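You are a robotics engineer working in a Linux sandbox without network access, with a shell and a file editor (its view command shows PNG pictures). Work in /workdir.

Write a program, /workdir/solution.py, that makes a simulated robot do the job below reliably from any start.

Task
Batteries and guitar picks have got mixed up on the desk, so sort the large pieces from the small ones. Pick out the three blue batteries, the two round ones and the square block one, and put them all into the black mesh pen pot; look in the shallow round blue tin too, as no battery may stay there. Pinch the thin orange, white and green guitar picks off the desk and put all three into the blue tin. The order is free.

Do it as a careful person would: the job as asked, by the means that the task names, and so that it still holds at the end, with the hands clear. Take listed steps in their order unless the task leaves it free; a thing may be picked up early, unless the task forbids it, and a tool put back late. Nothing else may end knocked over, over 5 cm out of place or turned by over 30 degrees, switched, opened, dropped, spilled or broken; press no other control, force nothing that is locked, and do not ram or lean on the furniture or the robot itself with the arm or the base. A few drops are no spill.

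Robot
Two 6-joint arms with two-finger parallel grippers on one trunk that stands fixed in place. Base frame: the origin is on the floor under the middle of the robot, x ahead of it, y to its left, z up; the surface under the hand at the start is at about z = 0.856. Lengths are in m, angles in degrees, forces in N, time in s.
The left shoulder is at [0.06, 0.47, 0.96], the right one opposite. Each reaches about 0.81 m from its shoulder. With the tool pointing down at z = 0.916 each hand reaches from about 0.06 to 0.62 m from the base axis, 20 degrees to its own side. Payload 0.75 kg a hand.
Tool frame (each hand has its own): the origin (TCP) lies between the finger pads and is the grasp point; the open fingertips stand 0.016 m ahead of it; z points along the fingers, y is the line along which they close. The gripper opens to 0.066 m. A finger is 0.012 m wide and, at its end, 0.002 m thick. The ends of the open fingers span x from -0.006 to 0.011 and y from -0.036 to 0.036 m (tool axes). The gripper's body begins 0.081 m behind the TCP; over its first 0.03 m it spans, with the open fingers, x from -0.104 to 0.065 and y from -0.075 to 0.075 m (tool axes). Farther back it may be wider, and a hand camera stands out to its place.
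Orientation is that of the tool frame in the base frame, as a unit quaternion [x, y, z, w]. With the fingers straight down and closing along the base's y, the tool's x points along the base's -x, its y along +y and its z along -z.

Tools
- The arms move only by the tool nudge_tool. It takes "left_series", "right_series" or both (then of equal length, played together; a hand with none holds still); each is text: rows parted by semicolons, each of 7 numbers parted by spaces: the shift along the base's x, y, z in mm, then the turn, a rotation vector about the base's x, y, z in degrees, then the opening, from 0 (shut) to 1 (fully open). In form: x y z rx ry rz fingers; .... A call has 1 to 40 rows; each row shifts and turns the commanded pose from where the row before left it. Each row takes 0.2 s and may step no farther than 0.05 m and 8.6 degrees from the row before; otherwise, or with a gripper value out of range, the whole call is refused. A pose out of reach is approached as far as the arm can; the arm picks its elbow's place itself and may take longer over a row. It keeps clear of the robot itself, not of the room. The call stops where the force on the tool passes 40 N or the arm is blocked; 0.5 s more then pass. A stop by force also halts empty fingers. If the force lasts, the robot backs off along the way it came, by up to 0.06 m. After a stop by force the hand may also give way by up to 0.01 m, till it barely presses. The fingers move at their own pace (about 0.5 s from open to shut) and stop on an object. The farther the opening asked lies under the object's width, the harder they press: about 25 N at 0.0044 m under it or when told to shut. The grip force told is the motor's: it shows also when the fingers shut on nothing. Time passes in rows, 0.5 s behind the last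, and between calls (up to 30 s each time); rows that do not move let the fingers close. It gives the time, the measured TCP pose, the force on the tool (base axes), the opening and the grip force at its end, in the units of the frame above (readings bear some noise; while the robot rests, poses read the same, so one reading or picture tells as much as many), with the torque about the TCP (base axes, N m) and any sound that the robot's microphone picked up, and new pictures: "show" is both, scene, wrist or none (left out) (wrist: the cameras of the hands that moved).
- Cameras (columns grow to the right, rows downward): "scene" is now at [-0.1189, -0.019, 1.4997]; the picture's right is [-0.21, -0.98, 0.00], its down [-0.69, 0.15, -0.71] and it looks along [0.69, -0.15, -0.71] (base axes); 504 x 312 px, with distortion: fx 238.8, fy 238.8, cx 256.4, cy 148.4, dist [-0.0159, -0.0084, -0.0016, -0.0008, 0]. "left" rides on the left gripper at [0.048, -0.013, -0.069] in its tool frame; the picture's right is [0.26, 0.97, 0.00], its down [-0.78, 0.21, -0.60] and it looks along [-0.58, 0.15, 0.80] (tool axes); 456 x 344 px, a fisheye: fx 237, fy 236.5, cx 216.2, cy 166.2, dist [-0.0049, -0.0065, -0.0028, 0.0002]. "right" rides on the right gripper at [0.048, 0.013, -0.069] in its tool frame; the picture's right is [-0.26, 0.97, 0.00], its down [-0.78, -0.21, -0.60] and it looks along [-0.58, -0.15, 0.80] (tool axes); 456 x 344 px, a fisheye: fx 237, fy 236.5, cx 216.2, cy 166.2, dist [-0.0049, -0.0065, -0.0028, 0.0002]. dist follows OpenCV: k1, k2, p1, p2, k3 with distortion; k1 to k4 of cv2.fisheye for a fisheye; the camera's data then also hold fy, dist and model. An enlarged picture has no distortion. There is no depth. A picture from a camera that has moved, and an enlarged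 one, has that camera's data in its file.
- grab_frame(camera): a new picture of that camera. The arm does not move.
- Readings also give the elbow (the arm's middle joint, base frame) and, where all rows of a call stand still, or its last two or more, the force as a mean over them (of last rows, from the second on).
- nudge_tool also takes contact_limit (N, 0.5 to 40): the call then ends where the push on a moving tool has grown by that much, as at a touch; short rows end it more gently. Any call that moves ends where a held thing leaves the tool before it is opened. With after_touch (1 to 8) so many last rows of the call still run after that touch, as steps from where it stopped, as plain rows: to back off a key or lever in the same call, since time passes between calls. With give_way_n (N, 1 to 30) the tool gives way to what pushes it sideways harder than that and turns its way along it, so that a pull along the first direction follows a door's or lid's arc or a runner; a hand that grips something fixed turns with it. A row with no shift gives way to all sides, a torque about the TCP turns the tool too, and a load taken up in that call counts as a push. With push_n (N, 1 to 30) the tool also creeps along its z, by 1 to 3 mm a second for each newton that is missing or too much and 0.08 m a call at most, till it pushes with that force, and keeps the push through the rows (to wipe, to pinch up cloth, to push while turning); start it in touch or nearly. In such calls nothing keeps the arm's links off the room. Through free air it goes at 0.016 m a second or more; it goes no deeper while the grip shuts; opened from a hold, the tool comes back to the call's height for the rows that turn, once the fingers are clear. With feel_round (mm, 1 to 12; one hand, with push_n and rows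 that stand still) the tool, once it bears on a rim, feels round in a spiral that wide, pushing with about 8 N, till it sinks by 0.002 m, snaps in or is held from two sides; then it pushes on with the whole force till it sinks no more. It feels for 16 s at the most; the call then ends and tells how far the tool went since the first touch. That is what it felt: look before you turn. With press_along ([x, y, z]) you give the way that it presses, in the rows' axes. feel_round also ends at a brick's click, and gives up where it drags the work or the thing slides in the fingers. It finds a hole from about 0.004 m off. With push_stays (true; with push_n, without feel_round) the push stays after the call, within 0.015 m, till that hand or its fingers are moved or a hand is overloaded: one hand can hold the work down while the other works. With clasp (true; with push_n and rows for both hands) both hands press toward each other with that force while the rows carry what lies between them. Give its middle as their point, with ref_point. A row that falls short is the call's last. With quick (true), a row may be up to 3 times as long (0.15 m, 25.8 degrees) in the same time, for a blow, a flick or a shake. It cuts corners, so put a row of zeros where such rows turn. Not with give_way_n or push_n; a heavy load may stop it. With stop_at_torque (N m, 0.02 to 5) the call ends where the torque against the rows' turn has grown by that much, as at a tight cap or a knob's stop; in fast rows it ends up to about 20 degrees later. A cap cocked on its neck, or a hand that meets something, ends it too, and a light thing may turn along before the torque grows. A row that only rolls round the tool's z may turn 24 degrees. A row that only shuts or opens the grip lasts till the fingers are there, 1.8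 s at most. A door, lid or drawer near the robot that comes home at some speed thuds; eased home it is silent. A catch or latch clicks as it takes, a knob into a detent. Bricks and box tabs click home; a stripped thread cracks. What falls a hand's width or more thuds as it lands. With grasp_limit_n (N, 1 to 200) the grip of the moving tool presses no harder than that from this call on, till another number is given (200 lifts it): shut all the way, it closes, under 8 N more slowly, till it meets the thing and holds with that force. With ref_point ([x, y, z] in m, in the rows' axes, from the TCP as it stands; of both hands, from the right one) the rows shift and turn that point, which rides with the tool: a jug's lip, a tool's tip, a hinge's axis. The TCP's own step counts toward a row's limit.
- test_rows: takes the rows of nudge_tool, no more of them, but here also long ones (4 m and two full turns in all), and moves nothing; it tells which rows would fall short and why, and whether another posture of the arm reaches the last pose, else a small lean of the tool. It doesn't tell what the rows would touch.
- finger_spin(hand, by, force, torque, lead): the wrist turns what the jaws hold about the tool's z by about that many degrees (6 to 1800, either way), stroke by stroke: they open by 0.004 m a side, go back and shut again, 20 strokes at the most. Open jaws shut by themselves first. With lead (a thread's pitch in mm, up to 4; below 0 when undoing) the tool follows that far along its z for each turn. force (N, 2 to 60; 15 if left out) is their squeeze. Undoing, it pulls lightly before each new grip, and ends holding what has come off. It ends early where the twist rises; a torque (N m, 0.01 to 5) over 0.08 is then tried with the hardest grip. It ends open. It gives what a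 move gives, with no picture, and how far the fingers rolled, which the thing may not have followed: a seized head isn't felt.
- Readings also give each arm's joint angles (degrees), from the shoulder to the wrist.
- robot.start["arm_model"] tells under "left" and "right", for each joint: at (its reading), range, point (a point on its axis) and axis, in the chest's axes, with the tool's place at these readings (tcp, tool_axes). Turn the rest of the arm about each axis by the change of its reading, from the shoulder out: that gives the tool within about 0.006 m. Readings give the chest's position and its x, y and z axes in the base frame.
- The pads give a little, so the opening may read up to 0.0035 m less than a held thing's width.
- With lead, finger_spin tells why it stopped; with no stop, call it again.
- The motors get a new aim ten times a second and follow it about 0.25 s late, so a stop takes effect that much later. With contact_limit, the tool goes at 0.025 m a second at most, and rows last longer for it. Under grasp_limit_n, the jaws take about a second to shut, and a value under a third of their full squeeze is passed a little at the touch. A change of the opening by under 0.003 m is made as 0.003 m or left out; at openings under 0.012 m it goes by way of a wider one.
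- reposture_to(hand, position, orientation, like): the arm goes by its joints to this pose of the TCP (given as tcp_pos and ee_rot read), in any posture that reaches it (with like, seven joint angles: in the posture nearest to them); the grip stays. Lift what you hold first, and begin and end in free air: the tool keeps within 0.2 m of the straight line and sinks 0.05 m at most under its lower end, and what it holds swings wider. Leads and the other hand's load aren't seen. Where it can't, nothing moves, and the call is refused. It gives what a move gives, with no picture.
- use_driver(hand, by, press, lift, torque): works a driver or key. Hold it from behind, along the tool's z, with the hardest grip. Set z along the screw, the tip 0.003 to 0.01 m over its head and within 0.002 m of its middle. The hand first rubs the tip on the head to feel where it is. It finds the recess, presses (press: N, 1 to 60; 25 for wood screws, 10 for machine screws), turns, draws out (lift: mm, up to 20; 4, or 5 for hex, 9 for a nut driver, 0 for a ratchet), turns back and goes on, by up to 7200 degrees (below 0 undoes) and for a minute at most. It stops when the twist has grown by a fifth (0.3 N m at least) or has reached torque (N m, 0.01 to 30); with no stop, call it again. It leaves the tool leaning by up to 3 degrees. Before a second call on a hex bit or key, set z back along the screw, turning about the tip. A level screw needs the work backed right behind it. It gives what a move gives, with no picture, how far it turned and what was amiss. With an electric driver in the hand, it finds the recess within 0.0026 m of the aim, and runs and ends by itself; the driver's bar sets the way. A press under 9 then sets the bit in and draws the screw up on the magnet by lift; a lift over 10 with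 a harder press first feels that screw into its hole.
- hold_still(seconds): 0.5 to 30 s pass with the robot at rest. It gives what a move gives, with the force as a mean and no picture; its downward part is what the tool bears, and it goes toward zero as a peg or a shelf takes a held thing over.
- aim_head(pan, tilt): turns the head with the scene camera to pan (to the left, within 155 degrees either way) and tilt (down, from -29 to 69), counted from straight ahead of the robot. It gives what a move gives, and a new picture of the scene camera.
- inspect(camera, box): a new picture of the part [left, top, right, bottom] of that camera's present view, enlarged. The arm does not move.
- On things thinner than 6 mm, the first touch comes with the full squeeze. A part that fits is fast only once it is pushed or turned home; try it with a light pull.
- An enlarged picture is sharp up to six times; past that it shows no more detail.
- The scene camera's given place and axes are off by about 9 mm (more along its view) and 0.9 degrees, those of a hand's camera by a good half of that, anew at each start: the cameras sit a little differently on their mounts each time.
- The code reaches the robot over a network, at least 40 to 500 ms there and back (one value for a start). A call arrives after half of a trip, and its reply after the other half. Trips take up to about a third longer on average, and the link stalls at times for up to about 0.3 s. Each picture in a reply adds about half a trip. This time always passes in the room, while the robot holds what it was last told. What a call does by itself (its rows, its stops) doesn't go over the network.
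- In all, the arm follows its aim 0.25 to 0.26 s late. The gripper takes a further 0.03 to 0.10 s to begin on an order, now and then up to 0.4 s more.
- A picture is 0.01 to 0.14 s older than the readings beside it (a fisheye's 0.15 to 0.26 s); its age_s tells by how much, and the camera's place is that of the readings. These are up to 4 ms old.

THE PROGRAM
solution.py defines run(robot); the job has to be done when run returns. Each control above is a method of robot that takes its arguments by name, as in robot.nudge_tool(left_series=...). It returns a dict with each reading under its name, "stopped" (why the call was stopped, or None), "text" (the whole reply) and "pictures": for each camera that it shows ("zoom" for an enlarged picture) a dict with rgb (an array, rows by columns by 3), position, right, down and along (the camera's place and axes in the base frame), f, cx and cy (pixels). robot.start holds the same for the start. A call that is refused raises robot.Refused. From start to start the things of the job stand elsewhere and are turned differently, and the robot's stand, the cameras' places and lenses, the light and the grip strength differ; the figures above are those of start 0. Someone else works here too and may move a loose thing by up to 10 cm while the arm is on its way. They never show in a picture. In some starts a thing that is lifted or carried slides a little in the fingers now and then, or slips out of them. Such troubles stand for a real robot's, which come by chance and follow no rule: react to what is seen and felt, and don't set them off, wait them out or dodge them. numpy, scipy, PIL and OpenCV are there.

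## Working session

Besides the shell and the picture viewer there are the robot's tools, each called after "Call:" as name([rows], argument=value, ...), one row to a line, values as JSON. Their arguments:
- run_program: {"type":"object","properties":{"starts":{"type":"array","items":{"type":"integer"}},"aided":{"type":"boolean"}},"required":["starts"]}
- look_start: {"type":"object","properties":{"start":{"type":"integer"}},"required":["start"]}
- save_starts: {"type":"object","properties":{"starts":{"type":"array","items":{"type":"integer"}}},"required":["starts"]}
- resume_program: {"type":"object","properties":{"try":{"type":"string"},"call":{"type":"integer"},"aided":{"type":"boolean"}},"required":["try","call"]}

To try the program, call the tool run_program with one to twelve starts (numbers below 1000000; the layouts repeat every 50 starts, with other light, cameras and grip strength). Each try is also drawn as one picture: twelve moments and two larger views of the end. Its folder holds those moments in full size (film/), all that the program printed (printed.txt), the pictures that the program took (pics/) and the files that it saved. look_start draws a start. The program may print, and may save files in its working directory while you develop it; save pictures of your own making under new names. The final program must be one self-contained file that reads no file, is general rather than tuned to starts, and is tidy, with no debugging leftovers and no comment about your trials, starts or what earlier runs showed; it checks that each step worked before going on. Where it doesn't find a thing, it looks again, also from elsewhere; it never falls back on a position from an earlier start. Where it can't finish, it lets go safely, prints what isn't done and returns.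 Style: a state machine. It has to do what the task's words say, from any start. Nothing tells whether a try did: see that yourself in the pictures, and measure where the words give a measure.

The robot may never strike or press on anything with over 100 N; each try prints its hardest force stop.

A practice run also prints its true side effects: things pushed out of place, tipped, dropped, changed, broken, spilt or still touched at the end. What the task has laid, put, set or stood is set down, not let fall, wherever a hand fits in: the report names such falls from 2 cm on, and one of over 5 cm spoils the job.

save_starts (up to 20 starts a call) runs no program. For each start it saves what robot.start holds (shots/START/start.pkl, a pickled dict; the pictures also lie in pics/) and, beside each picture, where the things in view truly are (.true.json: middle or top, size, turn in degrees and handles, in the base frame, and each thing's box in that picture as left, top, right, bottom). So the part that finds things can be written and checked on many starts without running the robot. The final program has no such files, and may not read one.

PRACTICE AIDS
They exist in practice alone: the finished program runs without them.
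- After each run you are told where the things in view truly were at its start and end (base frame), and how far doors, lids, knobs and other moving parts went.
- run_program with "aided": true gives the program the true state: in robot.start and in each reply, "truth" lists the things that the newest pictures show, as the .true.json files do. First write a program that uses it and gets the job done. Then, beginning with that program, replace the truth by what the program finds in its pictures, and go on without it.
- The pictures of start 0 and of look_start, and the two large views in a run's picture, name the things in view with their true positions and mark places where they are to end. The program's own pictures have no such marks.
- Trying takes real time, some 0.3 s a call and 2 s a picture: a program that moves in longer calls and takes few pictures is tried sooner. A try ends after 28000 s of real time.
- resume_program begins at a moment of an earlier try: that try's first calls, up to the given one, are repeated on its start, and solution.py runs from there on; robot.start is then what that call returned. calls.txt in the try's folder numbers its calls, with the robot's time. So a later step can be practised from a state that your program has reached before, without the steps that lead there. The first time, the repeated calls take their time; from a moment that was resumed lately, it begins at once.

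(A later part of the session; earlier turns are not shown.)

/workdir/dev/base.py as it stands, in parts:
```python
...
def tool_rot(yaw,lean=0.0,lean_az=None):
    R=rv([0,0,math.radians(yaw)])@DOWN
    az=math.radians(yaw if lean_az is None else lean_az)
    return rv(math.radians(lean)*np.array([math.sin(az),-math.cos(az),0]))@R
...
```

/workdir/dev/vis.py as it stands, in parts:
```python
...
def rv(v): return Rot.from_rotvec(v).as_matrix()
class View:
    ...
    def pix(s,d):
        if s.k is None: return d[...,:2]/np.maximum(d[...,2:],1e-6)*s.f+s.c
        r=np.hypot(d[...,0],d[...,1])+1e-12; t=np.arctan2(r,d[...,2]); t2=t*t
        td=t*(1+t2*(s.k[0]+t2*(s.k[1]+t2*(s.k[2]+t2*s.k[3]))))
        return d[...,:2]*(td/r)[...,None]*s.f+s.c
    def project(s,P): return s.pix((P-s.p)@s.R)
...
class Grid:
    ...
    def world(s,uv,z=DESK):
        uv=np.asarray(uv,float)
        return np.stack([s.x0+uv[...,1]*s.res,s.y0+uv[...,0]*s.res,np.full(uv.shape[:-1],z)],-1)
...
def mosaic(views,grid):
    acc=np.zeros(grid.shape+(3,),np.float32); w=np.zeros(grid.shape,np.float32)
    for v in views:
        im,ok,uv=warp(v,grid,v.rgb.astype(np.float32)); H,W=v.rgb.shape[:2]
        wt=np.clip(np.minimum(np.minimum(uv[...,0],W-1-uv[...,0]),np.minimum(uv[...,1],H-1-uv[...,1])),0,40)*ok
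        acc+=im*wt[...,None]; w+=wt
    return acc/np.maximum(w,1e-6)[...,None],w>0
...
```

View /workdir/dev/t.png

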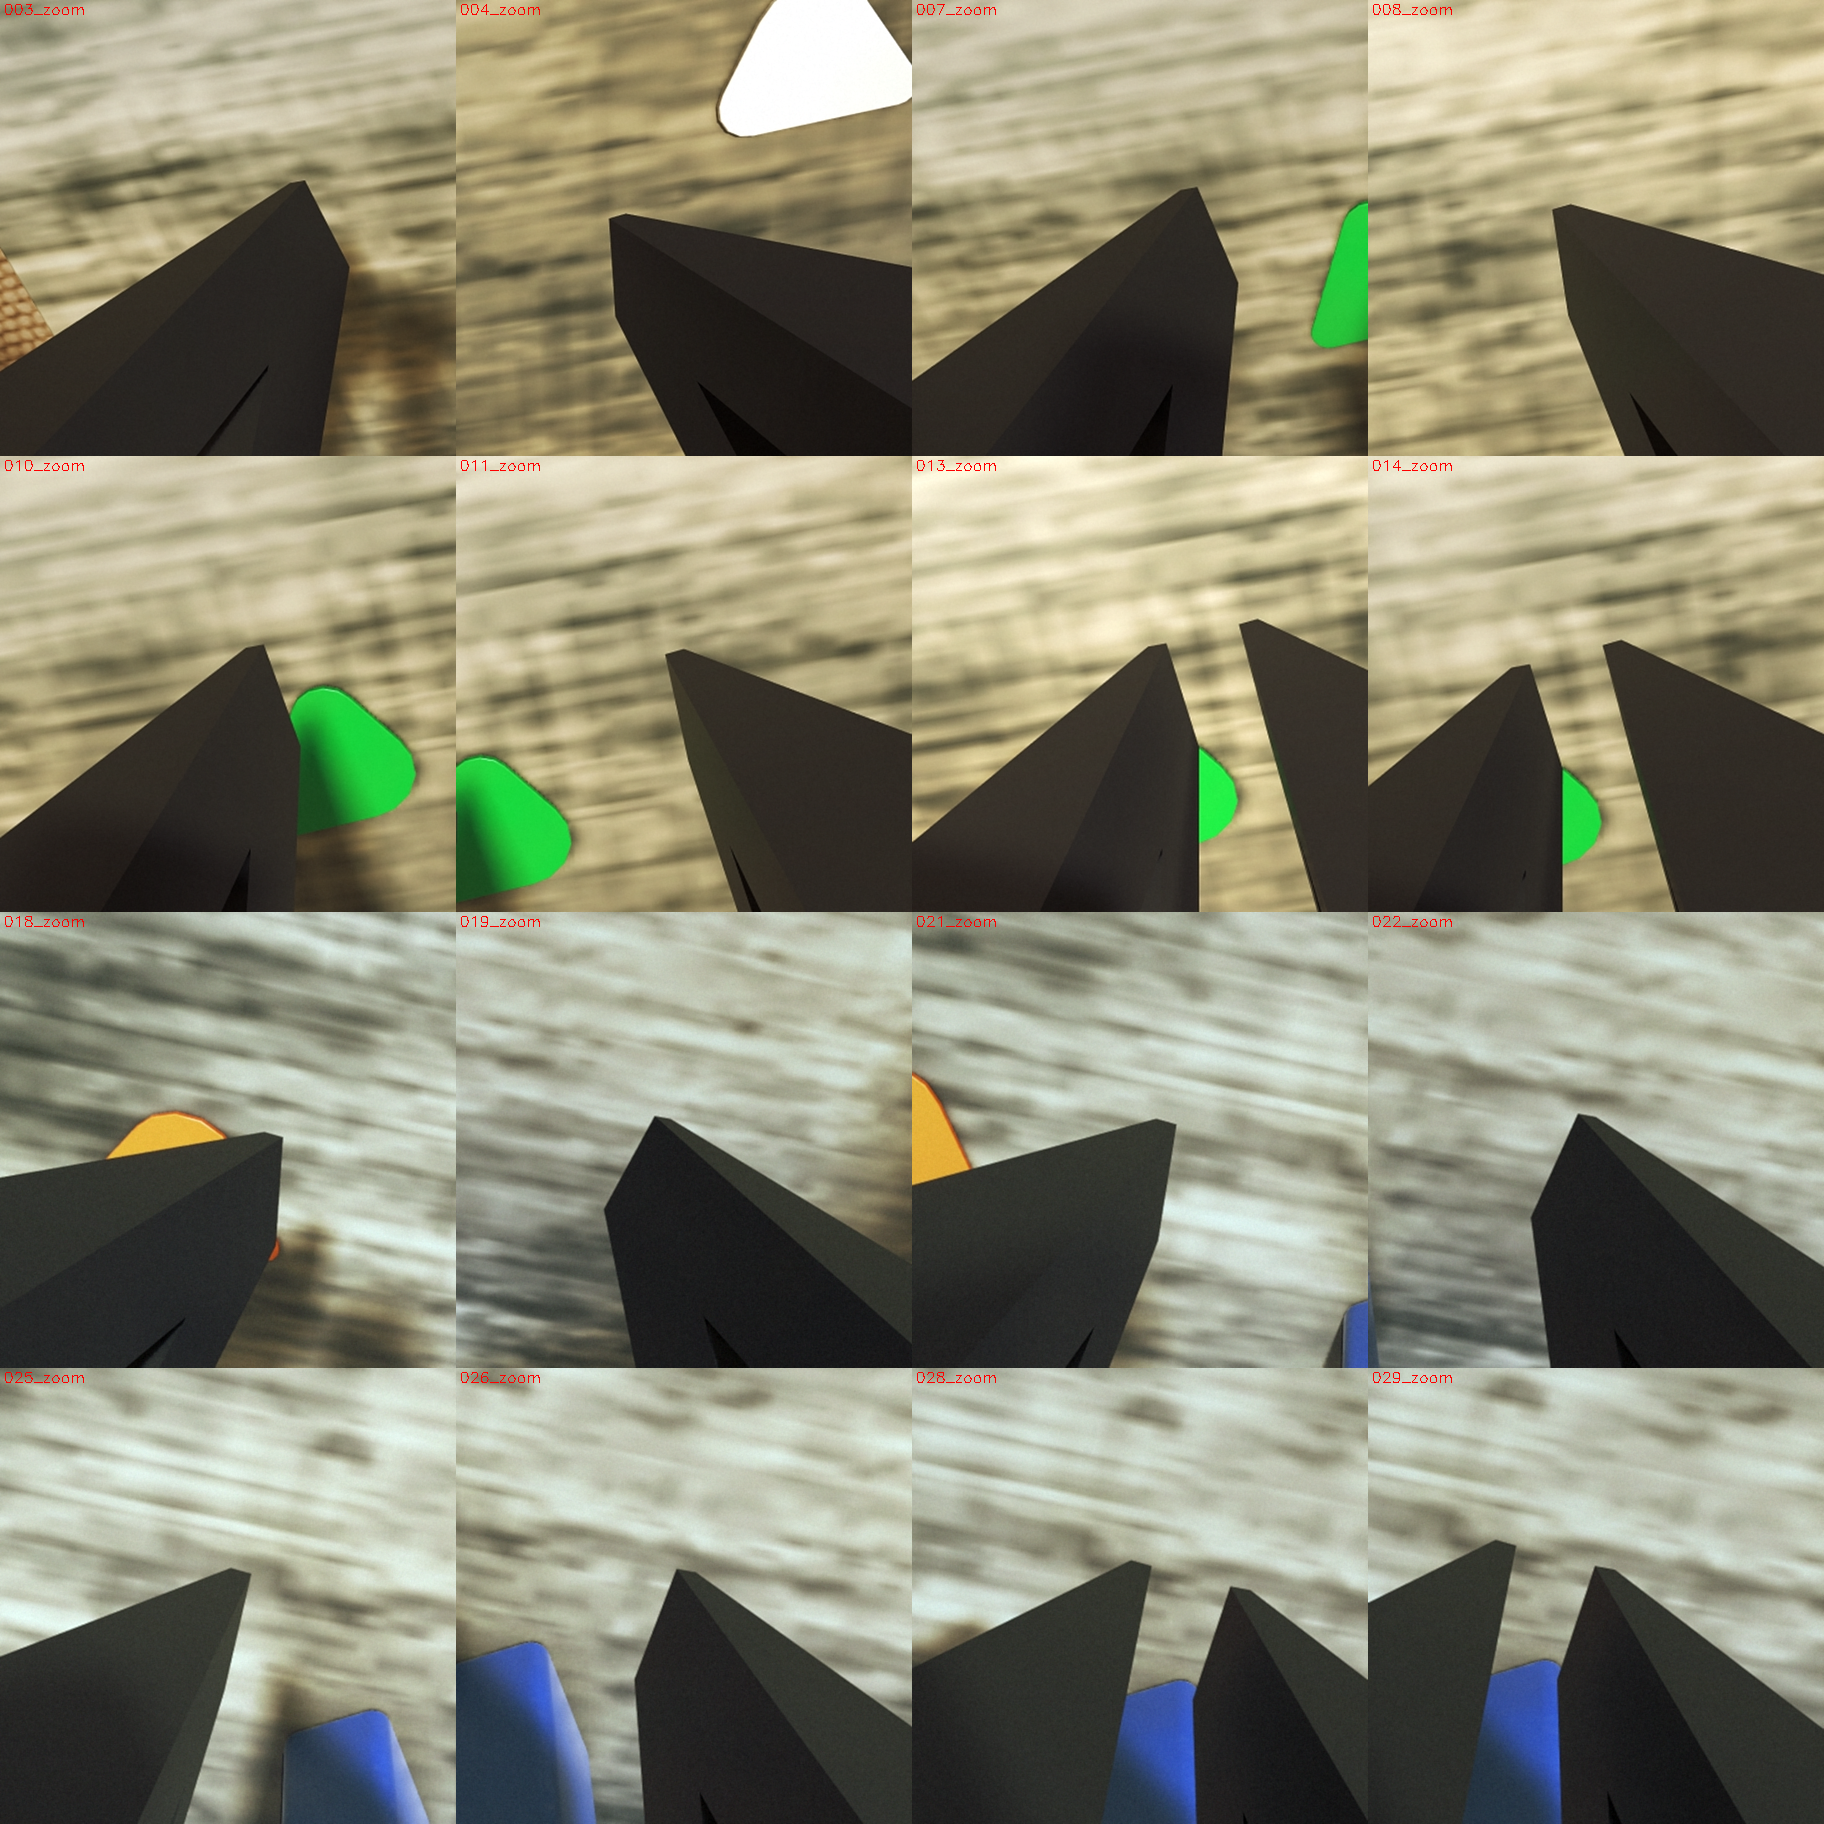

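```bash
cd /workdir; cat > dev/t2.py <<'E'
import sys; sys.path.insert(0,'dev')
from vis import *
import pickle
np.set_printoptions(precision=2,suppress=True,linewidth=200)
log=pickle.load(open('runs/005_start0/log.pkl','rb'))
Z=[d for d in log if d['tag'].startswith('tip ')]
# rough corners read off the pictures: near outer, near inner, far inner
C=[[(290,184),(305,180),(350,267)],[(170,213),(153,218),(159,316)],[(269,190),(285,187),(326,283)],[(202,204),(184,209),(200,315)],
   [(247,191),(264,188),(300,291)],[(228,193),(209,198),(232,304)],None,None,
   [(265,220),(283,225),(276,332)],[(214,207),(198,204),(148,298)],[(244,207),(264,212),(246,329)],[(227,205),(210,202),(163,306)],
   [(231,200),(251,205),(223,326)],[(240,204),(221,201),(179,311)],None,None]
for h in('right','left'):
    obs=[]
    for d,c in zip(Z,C):
        if c is None or h not in d['tag']: continue
        v=View(d['pictures']['zoom']); pt=np.array(d[h+'_tcp_pos']); Rt=Rot.from_quat(d[h+'_ee_rot']).as_matrix()
        v.R=Rt.T@v.R; v.p=Rt.T@(v.p-pt); s=int(d['tag'].split()[2])
        g=v.rgb.astype(np.float32).mean(2)
        # edge points along the two long edges
        m=(cv2.GaussianBlur(g,(0,0),1)<75).astype(np.uint8)
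        cn=max(cv2.findContours(m,cv2.RETR_EXTERNAL,cv2.CHAIN_APPROX_NONE)[0],key=len)[:,0]
        obs.append((v,s,d[h+'_gripper_width'],np.array(c,float),cn))
    print(h,obs[0][0].p*1000,'\n',obs[0][0].R.round(4).tolist())
    def model(x,s,w):
        return np.array([[8.5,s*(w*500+x[5]+x[6]),16],[8.5,s*(w*500+x[5]),16],[8.5-x[7],s*(w*500+x[5]+x[9]),16+x[8]]])/1000
    def pr(x,v,P): return v.pix((P-(v.p+x[:3]/1000))@(rv(np.radians([x[3],0,x[4]]))@v.R))
    def res(x): return np.concatenate([(pr(x,v,model(x,s,w))-c).ravel() for v,s,w,c,cn in obs])
    r=least_squares(res,[0,0,0,0,0,0,1.5,12,0,0]); x=r.x; print('shift',x[:3],'rot',x[3:5],'ya,thick,width,dz,dy',x[5:],'rms',r.fun.std())
    # long edges
    def res2(y):
        E=[]
        for v,s,w,c,cn in obs:
            M=model(x,s,w)
            for k,dd in((0,[y[0],s*y[1],-1]),(2,[y[2],s*y[3],-1])):
                q=pr(x,v,M[k]+np.array(dd)*np.array([0.004,0.008,0.012])[:,None])
                for a in q:
                    dist=np.linalg.norm(cn-a,axis=1); near=cn[np.argsort(dist)[:15]]; mu=near.mean(0); n=np.linalg.svd(near-mu)[2][1]
                    E.append(abs((a-mu)@n))
        return np.array(E)
    r=least_squares(res2,[0.29,0.41,-0.29,0.085],loss='cauchy',diff_step=1e-2); print('edges',r.x,np.median(r.fun))
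E
python3 dev/t2.py
```

```text
right [ 47.11  12.45 -68.78] 
 [[-0.2558, -0.7754, -0.5774], [0.9667, -0.2062, -0.1514], [-0.0017, -0.5969, 0.8023]]
shift [10.26  0.2  -9.39] rot [-0.26  0.12] ya,thick,width,dz,dy [-0.09  1.45  9.67 -0.53 -0.17] rms 1.0551281372099224
edges [ 0.24  0.35 -0.37  0.1 ] 1.1046135897635239
left [ 46.68 -12.66 -69.58] 
 [[0.2546, -0.7764, -0.5766], [0.9671, 0.2036, 0.1528], [-0.0012, -0.5965, 0.8026]]
shift [ 6.56 -0.3  -1.07] rot [0.35 0.06] ya,thick,width,dz,dy [ 0.06  1.44  9.98 -0.38 -0.09] rms 1.156104381799541
edges [ 0.22  0.41 -0.32  0.1 ] 0.5988693210451205
```

```bash
cd /workdir; cat >> dev/vis.py <<'E'
def tip_outline(w,sg):
    """points and tangents of a fingertip's outline, tip frame (origin: middle of the tips' ends)"""
    B=np.array([0.005,sg*(w/2+0.00145),0.0]); A=np.array([0.005,sg*w/2,0.0]); C=np.array([-0.0049,sg*(w/2-0.0001),-0.00045])
    chain=[B+0.016*np.array([0.23,sg*0.39,-1]),B,A,C,C+0.016*np.array([-0.34,sg*0.1,-1])]
    P=[];T=[]
    for a,b,n in zip(chain,chain[1:],(14,2,12,12)):
        t=(np.arange(n)+0.5)/n; P.append(a+t[:,None]*(b-a)); T.append(np.tile((b-a)/np.linalg.norm(b-a),(n,1)))
    return np.concatenate(P),np.concatenate(T)
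def fit_tips(view,w,verbose=False):
    """view.p, view.R hold the camera's pose in the tip frame; they are corrected"""
    L=np.log(cv2.GaussianBlur(view.rgb.astype(np.float32).mean(2),(0,0),0.7)+15)
    k=view.f[0]/237
    def edges(sg):
        P,T=tip_outline(w,sg); uv=view.project(P); t=view.project(P+1e-4*T)-uv; t/=np.linalg.norm(t,axis=1,keepdims=True)
        n=np.stack([t[:,1],-t[:,0]],1)
        if ((uv-uv.mean(0))*n).sum()<0: n=-n
        return P,uv,n
    def solve(f):
        R0,p0=view.R,view.p
        def res(x):
            view.R=rv([x[3],0,x[4]])@R0; view.p=p0+x[:3]
            return np.concatenate([f(),x[3:]/0.002])
        r=least_squares(res,np.zeros(5),loss='soft_l1',x_scale=0.01); res(r.x); return r.fun[:-2]
    for reach in(int(34*k),int(6*k)):
        Ps=[];U=[]
        for sg in(-1,1):
            P,uv,n=edges(sg); N=2*reach+1; sc=0
            for a,b in zip(uv,n):
                o=cv2.getRectSubPix(L,(N,N),tuple(a+1.5*k*b)); i=cv2.getRectSubPix(L,(N,N),tuple(a-1.5*k*b))
                sc=sc+np.tanh((o-i)/0.7)
            j=np.array(cv2.minMaxLoc(sc)[3])-reach
            Ps.append(P[14:16].mean(0)); U.append(uv[14:16].mean(0)+j)
        solve(lambda:(view.project(np.array(Ps))-np.array(U)).ravel()*0.2)
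    Gr=view.rgb.astype(np.float32).mean(2)
    for _ in range(2):
        P,uv,n=[np.concatenate(a) for a in zip(edges(-1),edges(1))]
        t=np.arange(-12,13)*0.25*k**0.5
        q=(uv[:,None]+t[None,:,None]*n[:,None]).astype(np.float32)
        g=np.maximum(np.diff(cv2.remap(Gr,q[...,0],q[...,1],cv2.INTER_LINEAR),axis=1),0)**2
        off=(g*(t[1:]+t[:-1])/2).sum(1)/(g.sum(1)+1e-6); good=np.sqrt(g).sum(1)>25
        if good.sum()<40: return None
        e=solve(lambda:((view.project(P)-uv)*n).sum(1)[good]*3-off[good]*3)/3
    return good.mean(),np.sqrt(np.mean(e**2))/k
E
cat > dev/t3.py <<'E'
import sys; sys.path.insert(0,'dev')
from vis import *
import pickle
np.set_printoptions(precision=2,suppress=True,linewidth=200)
A={'left':[],'right':[]}; T=[]
for s in range(30):
    d=pickle.load(open(f'shots/{s}/start.pkl','rb'))
    for h in A:
        v=View(d['pictures'][h]); pt=np.array(d[h+'_tcp_pos']); Rt=Rot.from_quat(d[h+'_ee_rot']).as_matrix()
        v.R=Rt.T@v.R; v.p=Rt.T@(v.p-pt)-[0,0,0.016]; p0=v.p.copy(); R0=v.R.copy()
        q=fit_tips(v,d[h+'_gripper_width'])
        print(s,h,q and np.round(q,2),(v.p-p0)*1000,np.degrees(Rot.from_matrix(v.R@R0.T).as_rotvec()),end='   ' if h=='left' else '\n')
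        if q and q[1]<0.4: A[h].append((v.p-p0)*1000)
for h in A: print(h,len(A[h]),np.mean(A[h],0),np.std(A[h],0))
E
python3 dev/t3.py
```

```text
0 left [0.84 0.87] [ 3.53 -4.93 -5.81] [ 0.01 -0.   -1.93]   0 right [0.98 0.23] [ 6.74  0.81 -9.64] [-0.05 -0.    0.08]
1 left [0.88 0.24] [-14.77  -0.4    7.02] [ 0.02 -0.   -0.31]   1 right [0.9  0.71] [-5.28 -5.91 -5.88] [-0.88  0.    0.02]
2 left [0.85 0.78] [-5.92 -1.33  3.49] [ 0.04 -0.   -0.34]   2 right [0.96 0.48] [ 5.51 -3.68 -7.45] [-0.26  0.    0.17]
3 left [0.78 0.55] [-7.41  0.05  0.76] [-0.19  0.    0.35]   3 right [0.82 0.53] [-5.76  3.89  2.67] [-0.04 -0.    0.49]
4 left [0.9  0.53] [-2.71 -3.04  4.72] [-0.15  0.   -0.19]   4 right [0.65 0.31] [-2.23 -4.25 -1.09] [ 0.02  0.   -0.02]
5 left [0.9  0.38] [ 5.23  5.22 -8.49] [-0.49 -0.    0.37]   5 right [0.91 0.39] [-0.12  2.26 -4.58] [ 0.13  0.   -0.16]
6 left [0.94 0.25] [-10.02   0.26  -0.29] [ 0.1   0.   -0.22]   6 right [0.95 0.25] [-0.84 -3.69  3.3 ] [ 0.13  0.   -0.09]
7 left [0.81 0.83] [-0.32 -2.14 -4.2 ] [ 0.16  0.   -1.07]   7 right [0.96 0.18] [-5.34 -0.47  0.83] [ 0.03 -0.   -0.3 ]
8 left [0.74 0.35] [-1.4   0.97  2.4 ] [-1.13 -0.    1.08]   8 right [0.95 0.53] [-2.32  5.21 -7.  ] [-0.04 -0.    0.26]
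9 left [0.89 0.44] [-2.22 -2.23  0.08] [ 0.03 -0.   -0.39]   9 right [0.94 0.22] [-4.    1.7  -2.55] [-0.06 -0.    0.26]
10 left [0.78 0.6 ] [-4.2   2.36 -4.68] [ 0.02 -0.   -0.63]   10 right [0.9  0.46] [-9.06 -5.24  3.42] [-0.06 -0.    0.37]
11 left [0.8 0.5] [ 1.01 -1.75 -2.4 ] [-0.09  0.    0.02]   11 right [0.86 0.18] [-2.53 -0.95  5.21] [-0.03 -0.    0.06]
12 left [0.89 0.39] [-4.85  0.02 -2.34] [ 0.   -0.   -0.31]   12 right None [-5.27 -2.53 18.14] [ 0.01  0.   -0.01]
13 left [1.   0.39] [ 2.33 -4.48 -8.23] [-0.13 -0.   -0.  ]   13 right [0.69 0.9 ] [ 5.74  2.29 -6.48] [-0.38  0.    0.91]
14 left [0.79 0.42] [0.52 3.77 0.64] [ 0.03 -0.   -0.28]   14 right [0.89 0.54] [-14.68  -5.52   8.29] [-0.05  0.    0.79]
15 left None [-12.47   3.94  21.32] [-0.01  0.    0.01]   15 right [0.94 0.39] [ 3.85  4.47 -2.07] [-0.11  0.    0.62]
16 left [1.   0.48] [-3.44 -2.68 -0.08] [-0.04 -0.   -0.59]   16 right [0.84 0.21] [ 0.99 -1.62  2.56] [-0.08  0.    0.14]
17 left [0.88 0.55] [ 0.85 -3.14 -6.99] [ 0.09  0.   -0.55]   17 right [0.9 0.3] [-1.42 -3.08  0.78] [0.04 0.   0.06]
18 left [0.81 0.42] [-5.32  0.46  2.82] [-0.03 -0.   -0.21]   18 right [0.96 0.35] [-4.3  -0.24 -5.75] [ 0.11  0.   -0.31]
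19 left [0.8 0.4] [-2.89 -2.35  4.51] [-0.27  0.    0.08]   19 right [0.94 0.3 ] [-3.43 -0.29 -0.74] [ 0.02 -0.   -0.34]
20 left [0.76 0.69] [-2.35 -1.72  2.24] [ 0.06 -0.   -0.41]   20 right [0.91 0.49] [-14.08   3.39  11.77] [ 0.07 -0.    0.04]
21 left [0.88 0.34] [-6.7   1.95  2.72] [-0.48 -0.    0.29]   21 right [0.88 0.56] [-0.66  5.13 -0.8 ] [ 0.01 -0.    0.65]
22 left [0.86 0.53] [-1.25  4.21 -5.45] [ 0.07  0.   -0.73]   22 right [0.98 0.29] [-8.48  3.77  4.35] [ 0.06 -0.    0.21]
23 left [0.71 0.67] [ 1.45 -0.87  3.28] [ 0.29  0.   -0.08]   23 right [0.91 0.22] [ 0.94 -1.34 -6.02] [ 0.01 -0.    0.01]
24 left [1.  0.7] [-6.66 -4.43 -1.48] [-0.57  0.    0.07]   24 right [0.88 0.57] [-0.84  2.68 -1.78] [-0.09  0.    0.84]
25 left [0.78 0.39] [ 3.36 -0.92 -2.91] [-0.03 -0.   -0.16]   25 right [0.94 0.41] [  2.21   2.65 -11.22] [-0.12  0.    1.03]
26 left [0.92 0.37] [ 4.22 -1.42 -7.01] [-0.07  0.    0.28]   26 right [0.99 0.27] [ 4.07  5.61 -4.57] [-0.11  0.    0.37]
27 left [0.64 0.53] [ 6.49  2.99 -3.03] [ 0.01 -0.   -0.39]   27 right [0.95 0.29] [-2.25  1.21  4.24] [ 0.03 -0.   -0.09]
28 left [0.85 0.64] [  6.26  -2.78 -15.93] [ 0.87  0.   -0.43]   28 right [0.7  0.79] [ 0.44 -0.4  -2.58] [-0.04  0.    1.29]
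29 left [0.85 0.8 ] [ 0.14 -7.39 -7.58] [ 0.01 -0.   -1.66]   29 right [0.9  0.18] [-1.54  2.17 -1.15] [ 0.07  0.   -0.08]
left 9 [-2.51  0.13 -1.9 ] [6.62 2.47 5.09]
right 17 [-1.17  0.36 -0.99] [3.63 2.71 4.09]
```

```bash
cd /workdir; cat > dev/e3.py <<'E'
def run(robot):
    np.set_printoptions(precision=1,suppress=True,linewidth=200)
    last=robot.start; h='right'
    cp=np.array(last[h+'_tcp_pos']); cR=Rot.from_quat(last[h+'_ee_rot']).as_matrix()
    def send(rows,tag,**kw):
        nonlocal cp,cR
        for r in rows: cp=cp+np.array(r[:3])/1000; cR=rv(np.radians(r[3:6]))@cR
        r=robot.nudge_tool(right_series=';'.join(' '.join('%.3f'%v for v in list(a)+[1]) for a in rows),**kw)
        p=np.array(r[h+'_tcp_pos']); R=Rot.from_quat(r[h+'_ee_rot']).as_matrix()
        print('%-8s t=%.1f'%(tag,r['time']),'err',(p-cp)*1000,np.degrees(Rot.from_matrix(R@cR.T).as_rotvec()),'F',r[h+'_force'],r['stopped'] or '')
    def to(p,R,tag,ease=False):
        d=np.concatenate([(np.array(p)-cp)*1000,np.degrees(Rot.from_matrix(R@cR.T).as_rotvec())])
        n=max(1,int(np.ceil(max(np.linalg.norm(d[:3])/30,np.linalg.norm(d[3:])/7))))
        if ease:
            n=int(n*1.6)+2; s=(1-np.cos(np.linspace(0,np.pi,n+1)))/2; send([d*a for a in np.diff(s)],tag)
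        else: send([d/n]*n,tag)
    Z=np.zeros(6)
    poses=[([0.42,-0.235,0.95],tool_rot(20)),([0.55,-0.16,0.95],tool_rot(30,20)),([0.36,-0.1,0.95],tool_rot(70))]
    for p,R in poses:
        to(p,R,'move')
        for k in range(4): send([Z],'zero1')
        send([Z]*10,'zero10'); send([Z]*10,'zero10')
    for p,R in poses:
        to(p,R,'ease',True)
        send([Z]*10,'zero10'); send([Z]*10,'zero10')
    for p,R in poses:
        to(p,R,'ease',True)
        pts=[Z]+[np.array([a*np.cos(k*1.57),a*np.sin(k*1.57),a*np.cos(k*2.1),0.25*a*np.sin(k*1.57),0.25*a*np.cos(k*1.57),0.3*a*np.cos(k*1.57)]) for k,a in enumerate(np.linspace(8,1,14))]+[Z]
        send(list(np.diff(pts,axis=0)),'dither')
        send([Z]*10,'zero10')
    to([0.36,-0.2,0.92],tool_rot(30),'ease',True)
    for k in range(3): send([Z]*5,'zero5')
    for k in range(14): send([np.array([0,0,-5,0,0,0])/3]*3+[Z]*2,'down z=%.3f'%(cp[2]-0.005))
    for k in range(8): send([np.array([0,0,5,0,0,0])/3]*3+[Z]*2,'up z=%.3f'%(cp[2]+0.005))
    send([np.array([0,0,-4,0,0,0])]*10,'contact',contact_limit=5)
    send([Z]*3,'zero')
    send([np.array([0,0,5,0,0,0])]*10,'up')
    send([Z]*10,'zero')
E
cat dev/base.py dev/e3.py > solution.py
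```

```text
(no output)
```

Call:
run_program(starts=[0], aided=true)

```text
start 0: the program ran to its end; ended at 138 s after 69 calls; force stops 0; side effects: none; picture: runs/006_start0/film.png
truly, at the start (base frame, m): aa battery middle [0.43, 0.0, 0.867], turned -90.0 degrees; pen pot middle [0.545, 0.0, 0.905], turned -90.0 degrees; aa battery middle [0.591, -0.163, 0.863], turned 68.0 degrees; block battery middle [0.429, 0.226, 0.88], turned 32.0 degrees; guitar pick middle [0.41, 0.142, 0.857], turned 144.0 degrees; pick tin middle [0.43, 0.0, 0.867], turned -90.0 degrees; guitar pick middle [0.374, -0.119, 0.857], turned 153.0 degrees; guitar pick middle [0.423, -0.235, 0.857], turned 34.0 degrees; patch cable plug middle [0.613, -0.07, 0.862], turned 180.0 degrees; left click button middle [0.621, 0.097, 0.876], slid to -0.0 (shut 0.0, open 0.001); right click button middle [0.626, 0.061, 0.876], slid to -0.0 (shut 0.0, open 0.001)
truly, at the end (base frame, m): aa battery middle [0.43, 0.0, 0.867], turned -90.0 degrees; pen pot middle [0.545, 0.0, 0.905], turned -90.0 degrees; aa battery middle [0.591, -0.163, 0.863], turned 68.0 degrees; block battery middle [0.429, 0.226, 0.88], turned 32.0 degrees; guitar pick middle [0.41, 0.142, 0.857], turned 144.0 degrees; pick tin middle [0.43, 0.0, 0.867], turned -90.0 degrees; guitar pick middle [0.374, -0.119, 0.857], turned 153.0 degrees; guitar pick middle [0.423, -0.235, 0.857], turned 34.0 degrees; desk down button middle [0.296, -0.135, 0.819], slid to -0.0 (shut 0.0, open 0.002); desk up button middle [0.296, -0.118, 0.819], slid to -0.0 (shut 0.0, open 0.002); patch cable plug middle [0.613, -0.07, 0.862], turned 180.0 degrees; patch cable plug middle [0.613, -0.025, 0.862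], turned -180.0 degrees; patch cable plug middle [0.693, -0.1, 0.862], turned 180.0 degrees; right click button middle [0.626, 0.061, 0.876], slid to -0.0 (shut 0.0, open 0.001); left click button middle [0.621, 0.097, 0.876], slid to -0.0 (shut 0.0, open 0.001); patch cable plug middle [0.693, 0.005, 0.862], turned -180.0 degrees
truly, parts that move: left click button slides from 0 (shut) to 1 (open) mm: -0 at the start, -0 to -0 on the way, -0 at the end; right click button slides from 0 (shut) to 1 (open) mm: -0 at the start, -0 to -0 on the way, -0 at the end; limiter output knob turns from -135 (shut) to 135 (open) degrees: 0 at the start, 0 to 0 on the way, 0 at the end; lower channel strip output knob turns from -135 (shut) to 135 (open) degrees: 0 at the start, 0 to 0 on the way, 0 at the end; limiter input knob turns from -135 (shut) to 135 (open) degrees: -68 at the start, -68 to -68 on the way, -68 at the end; desk down button slides from 0 (shut) to 2 (open) mm: -0 at the start, -0 to -0 on the way, -0 at the end; desk up button slides from 0 (shut) to 2 (open) mm: -0 at the start, -0 to -0 on the way, -0 at the end
, 9.6, 1.8] 
ease     t=89.2 err [-1.8 -1.8 -7.9] [-0.7  1.7  0.2] F [14.2, 11.9, -0.9] 
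zero5    t=90.8 err [-1.9 -2.1 -7.9] [-0.7  1.7  0.1] F [12.7, 12.6, -1.9] 
zero5    t=92.4 err [-2.  -2.3 -7.8] [-0.7  1.7  0.1] F [12.0, 10.8, -1.6] 
zero5    t=94.1 err [-2.  -2.5 -7.7] [-0.7  1.6  0.1] F [10.2, 10.3, -1.6] 
down z=0.915 t=95.8 err [-1.1 -2.2 -4.7] [-0.2  1.2  0.1] F [11.0, 9.1, 0.3] 
down z=0.910 t=97.4 err [-1.1 -2.  -1.7] [-0.2  1.   0. ] F [9.4, 7.4, 2.9] 
down z=0.905 t=99.0 err [-1.2 -2.4  0.1] [ 0.2  0.8 -0.1] F [6.8, 6.3, 3.3] 
down z=0.900 t=100.7 err [-0.7 -1.6  3.4] [ 0.5  0.4 -0.1] F [4.8, 4.3, 4.7] 
down z=0.895 t=102.3 err [-0.7 -2.   5.4] [ 0.7  0.1 -0.1] F [2.0, 2.3, 5.2] 
down z=0.890 t=104.1 err [-0.2 -1.7  6.4] [ 0.8 -0.  -0.1] F [1.4, 2.3, 6.5] 
down z=0.885 t=105.7 err [ 0.1 -1.6  6.4] [ 0.8 -0.  -0.1] F [1.1, 2.2, 6.4] 
down z=0.880 t=107.4 err [ 0.3 -1.6  5.4] [ 0.7  0.1 -0.2] F [0.1, 1.3, 6.4] 
down z=0.875 t=109.0 err [ 0.1 -2.   6. ] [ 0.7 -0.  -0.2] F [1.3, 1.3, 7.1] 
down z=0.870 t=110.7 err [-0.  -2.   6.4] [ 0.7 -0.  -0.2] F [2.0, 0.9, 6.5] 
down z=0.865 t=112.3 err [-0.2 -2.1  7. ] [ 0.7 -0.  -0.2] F [1.0, 1.2, 10.3] 
down z=0.860 t=114.0 err [ 0.2 -2.  11.8] [ 0.8 -0.4 -0.7] F [2.7, 3.1, 22.9] 
down z=0.855 t=115.6 err [ 0.6 -1.8 16.8] [ 1.1 -0.5 -1. ] F [-0.3, 1.1, 29.8] 
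down z=0.850 t=117.3 err [ 0.9 -1.7 21.6] [ 1.3 -0.8 -1.5] F [-2.6, 0.1, 38.5] 
up z=0.855 t=118.9 err [ 0.8 -1.7 16.8] [ 1.3 -0.8 -1.5] F [-5.8, -3.9, 27.3] 
up z=0.860 t=120.6 err [ 0.5 -1.9 12. ] [ 1.3 -0.8 -1.3] F [-6.4, -4.7, 15.6] 
up z=0.865 t=122.2 err [-0.2 -2.3  7.1] [ 1.  -0.6 -0.2] F [-7.7, -6.3, 5.8] 
up z=0.870 t=123.9 err [-2.2 -3.6  2.2] [0.4 0.1 0. ] F [-10.7, -10.2, -0.6] 
up z=0.875 t=125.5 err [-3.1 -4.6 -1.9] [0.1 0.6 0. ] F [-8.7, -7.1, -2.1] 
up z=0.880 t=127.2 err [-3.3 -4.7 -4.9] [-0.1  0.9  0. ] F [-5.7, -5.9, -5.4] 
up z=0.885 t=128.9 err [-3.7 -4.8 -7.8] [-0.3  1.2  0. ] F [-2.1, -1.8, -6.4] 
up z=0.890 t=130.5 err [ -4.2  -5.3 -10.4] [-0.7  1.7  0. ] F [-1.4, -2.0, -9.4] 
contact  t=131.8 err [-2.3 -3.5 29. ] [-0.1  0.9  0. ] F [6.8, 6.0, 1.8] stopped in row 3 (right hand): the force on the tool changed by as much as was asked; the commanded pose now lies on the row's line, as far along as the tool got
zero     t=133.0 err [-1.6 -3.1 28.6] [0.  0.7 0. ] F [7.6, 6.4, 2.0] 
up       t=135.7 err [-3.7 -4.2 16.7] [-0.8  1.7  0. ] F [-1.2, 0.1, -9.7] 
zero     t=138.3 err [-3.1 -4.1 17.8] [-0.6  1.7  0. ] F [1.7, 1.9, -8.3]
```

```bash
cd /workdir; cat $(ls -d runs/* | tail -1)/printed.txt
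```

```text
move     t=2.4 err [-2.8 -1.1  5.6] [0.7 0.  0. ] F [2.1, 2.7, 6.3] 
zero1    t=3.2 err [-2.7 -1.2  5. ] [ 1.  -0.2  0. ] F [0.4, 1.8, 6.3] 
zero1    t=4.1 err [-2.7 -1.3  4.7] [ 0.9 -0.1  0. ] F [1.4, 1.7, 6.6] 
zero1    t=4.9 err [-2.8 -1.4  4.5] [ 0.9 -0.1  0. ] F [0.8, 1.1, 6.2] 
zero1    t=5.8 err [-3.  -1.3  4.1] [ 0.8 -0.1  0.1] F [1.3, 1.4, 5.9] 
zero10   t=8.4 err [-2.9 -1.8  3.7] [ 0.7 -0.1 -0.1] F [-0.2, 0.8, 4.6] 
zero10   t=11.1 err [-3.2 -1.8  3. ] [ 0.7  0.  -0.1] F [-0.5, 1.5, 2.9] 
move     t=12.9 err [-7.2 -3.5 -3. ] [0.2 1.  0.2] F [-17.3, -10.6, -2.1] 
zero1    t=13.8 err [-5.8 -2.8 -3. ] [0.2 1.  0.2] F [-17.2, -10.7, -1.8] 
zero1    t=14.6 err [-5.5 -2.8 -2.9] [0.3 0.9 0.2] F [-17.9, -9.9, -1.3] 
zero1    t=15.5 err [-5.3 -2.7 -2.8] [0.3 0.9 0.2] F [-15.5, -9.5, -0.7] 
zero1    t=16.3 err [-5.2 -2.6 -2.5] [0.3 0.9 0.2] F [-14.8, -8.2, -1.2] 
zero10   t=19.0 err [-4.7 -2.4 -2.4] [0.4 0.8 0.2] F [-11.9, -7.4, -0.6] 
zero10   t=21.6 err [-4.4 -2.3 -2.4] [0.4 0.8 0.2] F [-10.8, -6.4, 0.0] 
move     t=23.7 err [ -0.9  -3.2 -14.2] [-0.7  1.8 -0.4] F [13.5, 15.9, -1.0] 
zero1    t=24.6 err [ -2.2  -3.4 -14.7] [-0.7  1.9 -0.4] F [14.7, 15.8, -0.7] 
zero1    t=25.4 err [ -2.3  -3.5 -14.6] [-0.7  1.9 -0.4] F [13.3, 15.8, -0.5] 
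zero1    t=26.2 err [ -2.5  -3.6 -14.5] [-0.7  1.9 -0.4] F [12.4, 14.3, -1.5] 
zero1    t=27.1 err [ -2.6  -3.7 -14.4] [-0.9  1.9 -0.4] F [12.6, 13.7, -1.9] 
zero10   t=29.7 err [ -2.6  -3.7 -14. ] [-0.9  1.9 -0.4] F [10.1, 12.2, -2.9] 
zero10   t=32.4 err [ -2.9  -3.9 -13.6] [-0.9  1.9 -0.4] F [9.1, 10.6, -1.6] 
ease     t=35.9 err [ -2.   -0.5 -10.9] [-0.4  1.4  0.4] F [13.1, 9.3, -0.9] 
zero10   t=38.5 err [ -2.1  -0.9 -10.7] [-0.4  1.4  0.4] F [11.7, 8.0, -1.3] 
zero10   t=41.2 err [ -2.1  -1.1 -10.1] [-0.4  1.4  0.4] F [10.0, 6.1, -1.7] 
ease     t=44.0 err [-4.5 -3.8 -2. ] [0.4 1.  0.1] F [-18.2, -11.4, -1.6] 
zero10   t=46.6 err [-3.8 -3.2 -1.6] [0.5 0.9 0. ] F [-15.8, -8.7, -0.6] 
zero10   t=49.3 err [-3.3 -3.1 -1.5] [0.5 0.8 0. ] F [-13.0, -7.6, -0.4] 
ease     t=52.5 err [  0.5  -1.7 -15. ] [-0.7  1.9 -0.5] F [13.9, 15.4, -1.6] 
zero10   t=55.2 err [ -0.6  -2.2 -14.8] [-0.7  1.9 -0.4] F [13.7, 15.0, -0.2] 
zero10   t=57.9 err [ -1.   -2.4 -14.5] [-0.9  1.9 -0.4] F [11.8, 13.3, -1.9] 
ease     t=61.3 err [ -1.8  -1.1 -11. ] [-0.2  1.7  0.4] F [17.3, 10.9, 0.8] 
dither   t=65.0 err [-2.8 -2.7 -3. ] [0.1 1.  0.2] F [2.6, 2.1, 1.5] 
zero10   t=67.6 err [-2.7 -2.7 -2.9] [0.1 1.  0.2] F [3.4, 1.7, -0.2] 
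ease     t=70.5 err [-4.4 -3.9 -1.6] [0.2 1.  0.1] F [-17.3, -10.8, -1.5] 
dither   t=74.1 err [ -1.9  -2.  -10.9] [0.  1.5 0.5] F [8.4, 5.0, 1.6] 
zero10   t=76.8 err [ -2.   -2.1 -11. ] [0.  1.5 0.5] F [7.1, 4.0, 1.3] 
ease     t=80.0 err [  1.3  -2.2 -15.4] [-1.   2.1 -0.5] F [10.0, 11.9, -3.4] 
dither   t=83.7 err [ 0.2 -2.5 -6.7] [-0.4  1.6  0.1] F [8.9, 12.5, 2.2] 
zero10   t=86.3 err [-0.  -2.8 -6.8] [-0.4  1.6  0. ] F [9.2, 9.6, 1.8] 
ease     t=89.2 err [-1.8 -1.8 -7.9] [-0.7  1.7  0.2] F [14.2, 11.9, -0.9] 
zero5    t=90.8 err [-1.9 -2.1 -7.9] [-0.7  1.7  0.1] F [12.7, 12.6, -1.9] 
zero5    t=92.4 err [-2.  -2.3 -7.8] [-0.7  1.7  0.1] F [12.0, 10.8, -1.6] 
zero5    t=94.1 err [-2.  -2.5 -7.7] [-0.7  1.6  0.1] F [10.2, 10.3, -1.6] 
down z=0.915 t=95.8 err [-1.1 -2.2 -4.7] [-0.2  1.2  0.1] F [11.0, 9.1, 0.3] 
down z=0.910 t=97.4 err [-1.1 -2.  -1.7] [-0.2  1.   0. ] F [9.4, 7.4, 2.9] 
down z=0.905 t=99.0 err [-1.2 -2.4  0.1] [ 0.2  0.8 -0.1] F [6.8, 6.3, 3.3] 
down z=0.900 t=100.7 err [-0.7 -1.6  3.4] [ 0.5  0.4 -0.1] F [4.8, 4.3, 4.7] 
down z=0.895 t=102.3 err [-0.7 -2.   5.4] [ 0.7  0.1 -0.1] F [2.0, 2.3, 5.2] 
down z=0.890 t=104.1 err [-0.2 -1.7  6.4] [ 0.8 -0.  -0.1] F [1.4, 2.3, 6.5] 
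down z=0.885 t=105.7 err [ 0.1 -1.6  6.4] [ 0.8 -0.  -0.1] F [1.1, 2.2, 6.4] 
down z=0.880 t=107.4 err [ 0.3 -1.6  5.4] [ 0.7  0.1 -0.2] F [0.1, 1.3, 6.4] 
down z=0.875 t=109.0 err [ 0.1 -2.   6. ] [ 0.7 -0.  -0.2] F [1.3, 1.3, 7.1] 
down z=0.870 t=110.7 err [-0.  -2.   6.4] [ 0.7 -0.  -0.2] F [2.0, 0.9, 6.5] 
down z=0.865 t=112.3 err [-0.2 -2.1  7. ] [ 0.7 -0.  -0.2] F [1.0, 1.2, 10.3] 
down z=0.860 t=114.0 err [ 0.2 -2.  11.8] [ 0.8 -0.4 -0.7] F [2.7, 3.1, 22.9] 
down z=0.855 t=115.6 err [ 0.6 -1.8 16.8] [ 1.1 -0.5 -1. ] F [-0.3, 1.1, 29.8] 
down z=0.850 t=117.3 err [ 0.9 -1.7 21.6] [ 1.3 -0.8 -1.5] F [-2.6, 0.1, 38.5] 
up z=0.855 t=118.9 err [ 0.8 -1.7 16.8] [ 1.3 -0.8 -1.5] F [-5.8, -3.9, 27.3] 
up z=0.860 t=120.6 err [ 0.5 -1.9 12. ] [ 1.3 -0.8 -1.3] F [-6.4, -4.7, 15.6] 
up z=0.865 t=122.2 err [-0.2 -2.3  7.1] [ 1.  -0.6 -0.2] F [-7.7, -6.3, 5.8] 
up z=0.870 t=123.9 err [-2.2 -3.6  2.2] [0.4 0.1 0. ] F [-10.7, -10.2, -0.6] 
up z=0.875 t=125.5 err [-3.1 -4.6 -1.9] [0.1 0.6 0. ] F [-8.7, -7.1, -2.1] 
up z=0.880 t=127.2 err [-3.3 -4.7 -4.9] [-0.1  0.9  0. ] F [-5.7, -5.9, -5.4] 
up z=0.885 t=128.9 err [-3.7 -4.8 -7.8] [-0.3  1.2  0. ] F [-2.1, -1.8, -6.4] 
up z=0.890 t=130.5 err [ -4.2  -5.3 -10.4] [-0.7  1.7  0. ] F [-1.4, -2.0, -9.4] 
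contact  t=131.8 err [-2.3 -3.5 29. ] [-0.1  0.9  0. ] F [6.8, 6.0, 1.8] stopped in row 3 (right hand): the force on the tool changed by as much as was asked; the commanded pose now lies on the row's line, as far along as the tool got
zero     t=133.0 err [-1.6 -3.1 28.6] [0.  0.7 0. ] F [7.6, 6.4, 2.0] 
up       t=135.7 err [-3.7 -4.2 16.7] [-0.8  1.7  0. ] F [-1.2, 0.1, -9.7] 
zero     t=138.3 err [-3.1 -4.1 17.8] [-0.6  1.7  0. ] F [1.7, 1.9, -8.3] 
```

```bash
cd /workdir; cat > dev/t4.py <<'E'
import sys; sys.path.insert(0,'dev')
from vis import *
import pickle
log=pickle.load(open('runs/004_start0/log.pkl','rb'))
V=[View(d['pictures']['zoom']) for d in log if d['tag']=='survey']
for v in V: v.R=rv(np.radians([-0.75,-0.66,0]))@v.R
G=Grid(0.26,0.76,-0.45,0.45,0.001); M,ok=mosaic(V,G)
hsv=cv2.cvtColor(M.astype(np.uint8),cv2.COLOR_RGB2HSV)
out=[]
for m in ((hsv[...,0]>50)&(hsv[...,0]<80)&(hsv[...,1]>150),(hsv[...,0]>10)&(hsv[...,0]<22)&(hsv[...,1]>170)&(hsv[...,2]>200),(M.min(2)>225)):
    m[400:]=0; m[:40]=0; m[:,:140]=0
    n,l,st,ce=cv2.connectedComponentsWithStats(m.astype(np.uint8)); k=1+st[1:,4].argmax(); c=G.world(ce[k]); print(c,st[k])
    L=Grid(c[0]-0.025,c[0]+0.025,c[1]-0.025,c[1]+0.025,0.0001); I,_=mosaic(V,L); I=I.astype(np.uint8)[:,:,::-1].copy()
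    I[::50]=I[::50]//2; I[:,::50]=I[:,::50]//2; out.append(I)
    L2=Grid(c[0]-0.025,c[0]+0.025,c[1]-0.025,c[1]+0.025,0.0001); J,_=mosaic(V,L2)
    col=J[240:260,240:260].reshape(-1,3).mean(0); mm=(np.linalg.norm(J-col,axis=2)<45).astype(np.uint8)
    cn=max(cv2.findContours(mm,cv2.RETR_EXTERNAL,cv2.CHAIN_APPROX_NONE)[0],key=cv2.contourArea); mo=cv2.moments(cn); cc=np.array([mo['m10'],mo['m01']])/mo['m00']
    pts=(cn[:,0]-cc)*0.1; r=np.linalg.norm(pts,axis=1); a=np.arctan2(pts[:,1],pts[:,0]); a0=a[r>r.max()-0.4].mean()
    a=(a-a0+np.pi)%(2*np.pi)-np.pi; o=np.argsort(a); print(mo['m00']/100,np.interp(np.radians(np.arange(-180,180,15)),a[o],r[o]).round(1).tolist())
cv2.imwrite('dev/t.png',np.hstack(out))
E
python3 dev/t4.py
```

```text
[ 0.41719275 -0.22299618  0.856     ] [213 142  28  28 524]
472.74 [11.5, 11.8, 12.5, 12.8, 12.9, 12.4, 11.8, 10.7, 10.4, 10.7, 11.8, 14.2, 17.3, 13.9, 11.0, 9.7, 9.2, 9.3, 10.1, 12.0, 14.7, 14.6, 13.8, 12.1]
[0.40333047 0.14961159 0.856     ] [585 131  30  23 466]
497.9 [11.8, 12.0, 12.8, 13.2, 13.3, 12.7, 11.9, 11.1, 10.5, 11.1, 12.3, 14.9, 17.6, 14.1, 11.2, 9.7, 9.3, 9.3, 10.5, 12.2, 15.0, 15.4, 13.9, 12.3]
[ 0.36777096 -0.11152965  0.856     ] [325  95  30  23 489]
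502.91 [11.6, 12.0, 12.7, 13.1, 13.4, 13.0, 12.0, 11.2, 10.9, 11.2, 12.1, 14.8, 17.5, 13.8, 11.3, 10.0, 9.5, 9.6, 10.5, 12.4, 15.1, 15.6, 13.7, 12.3]
```

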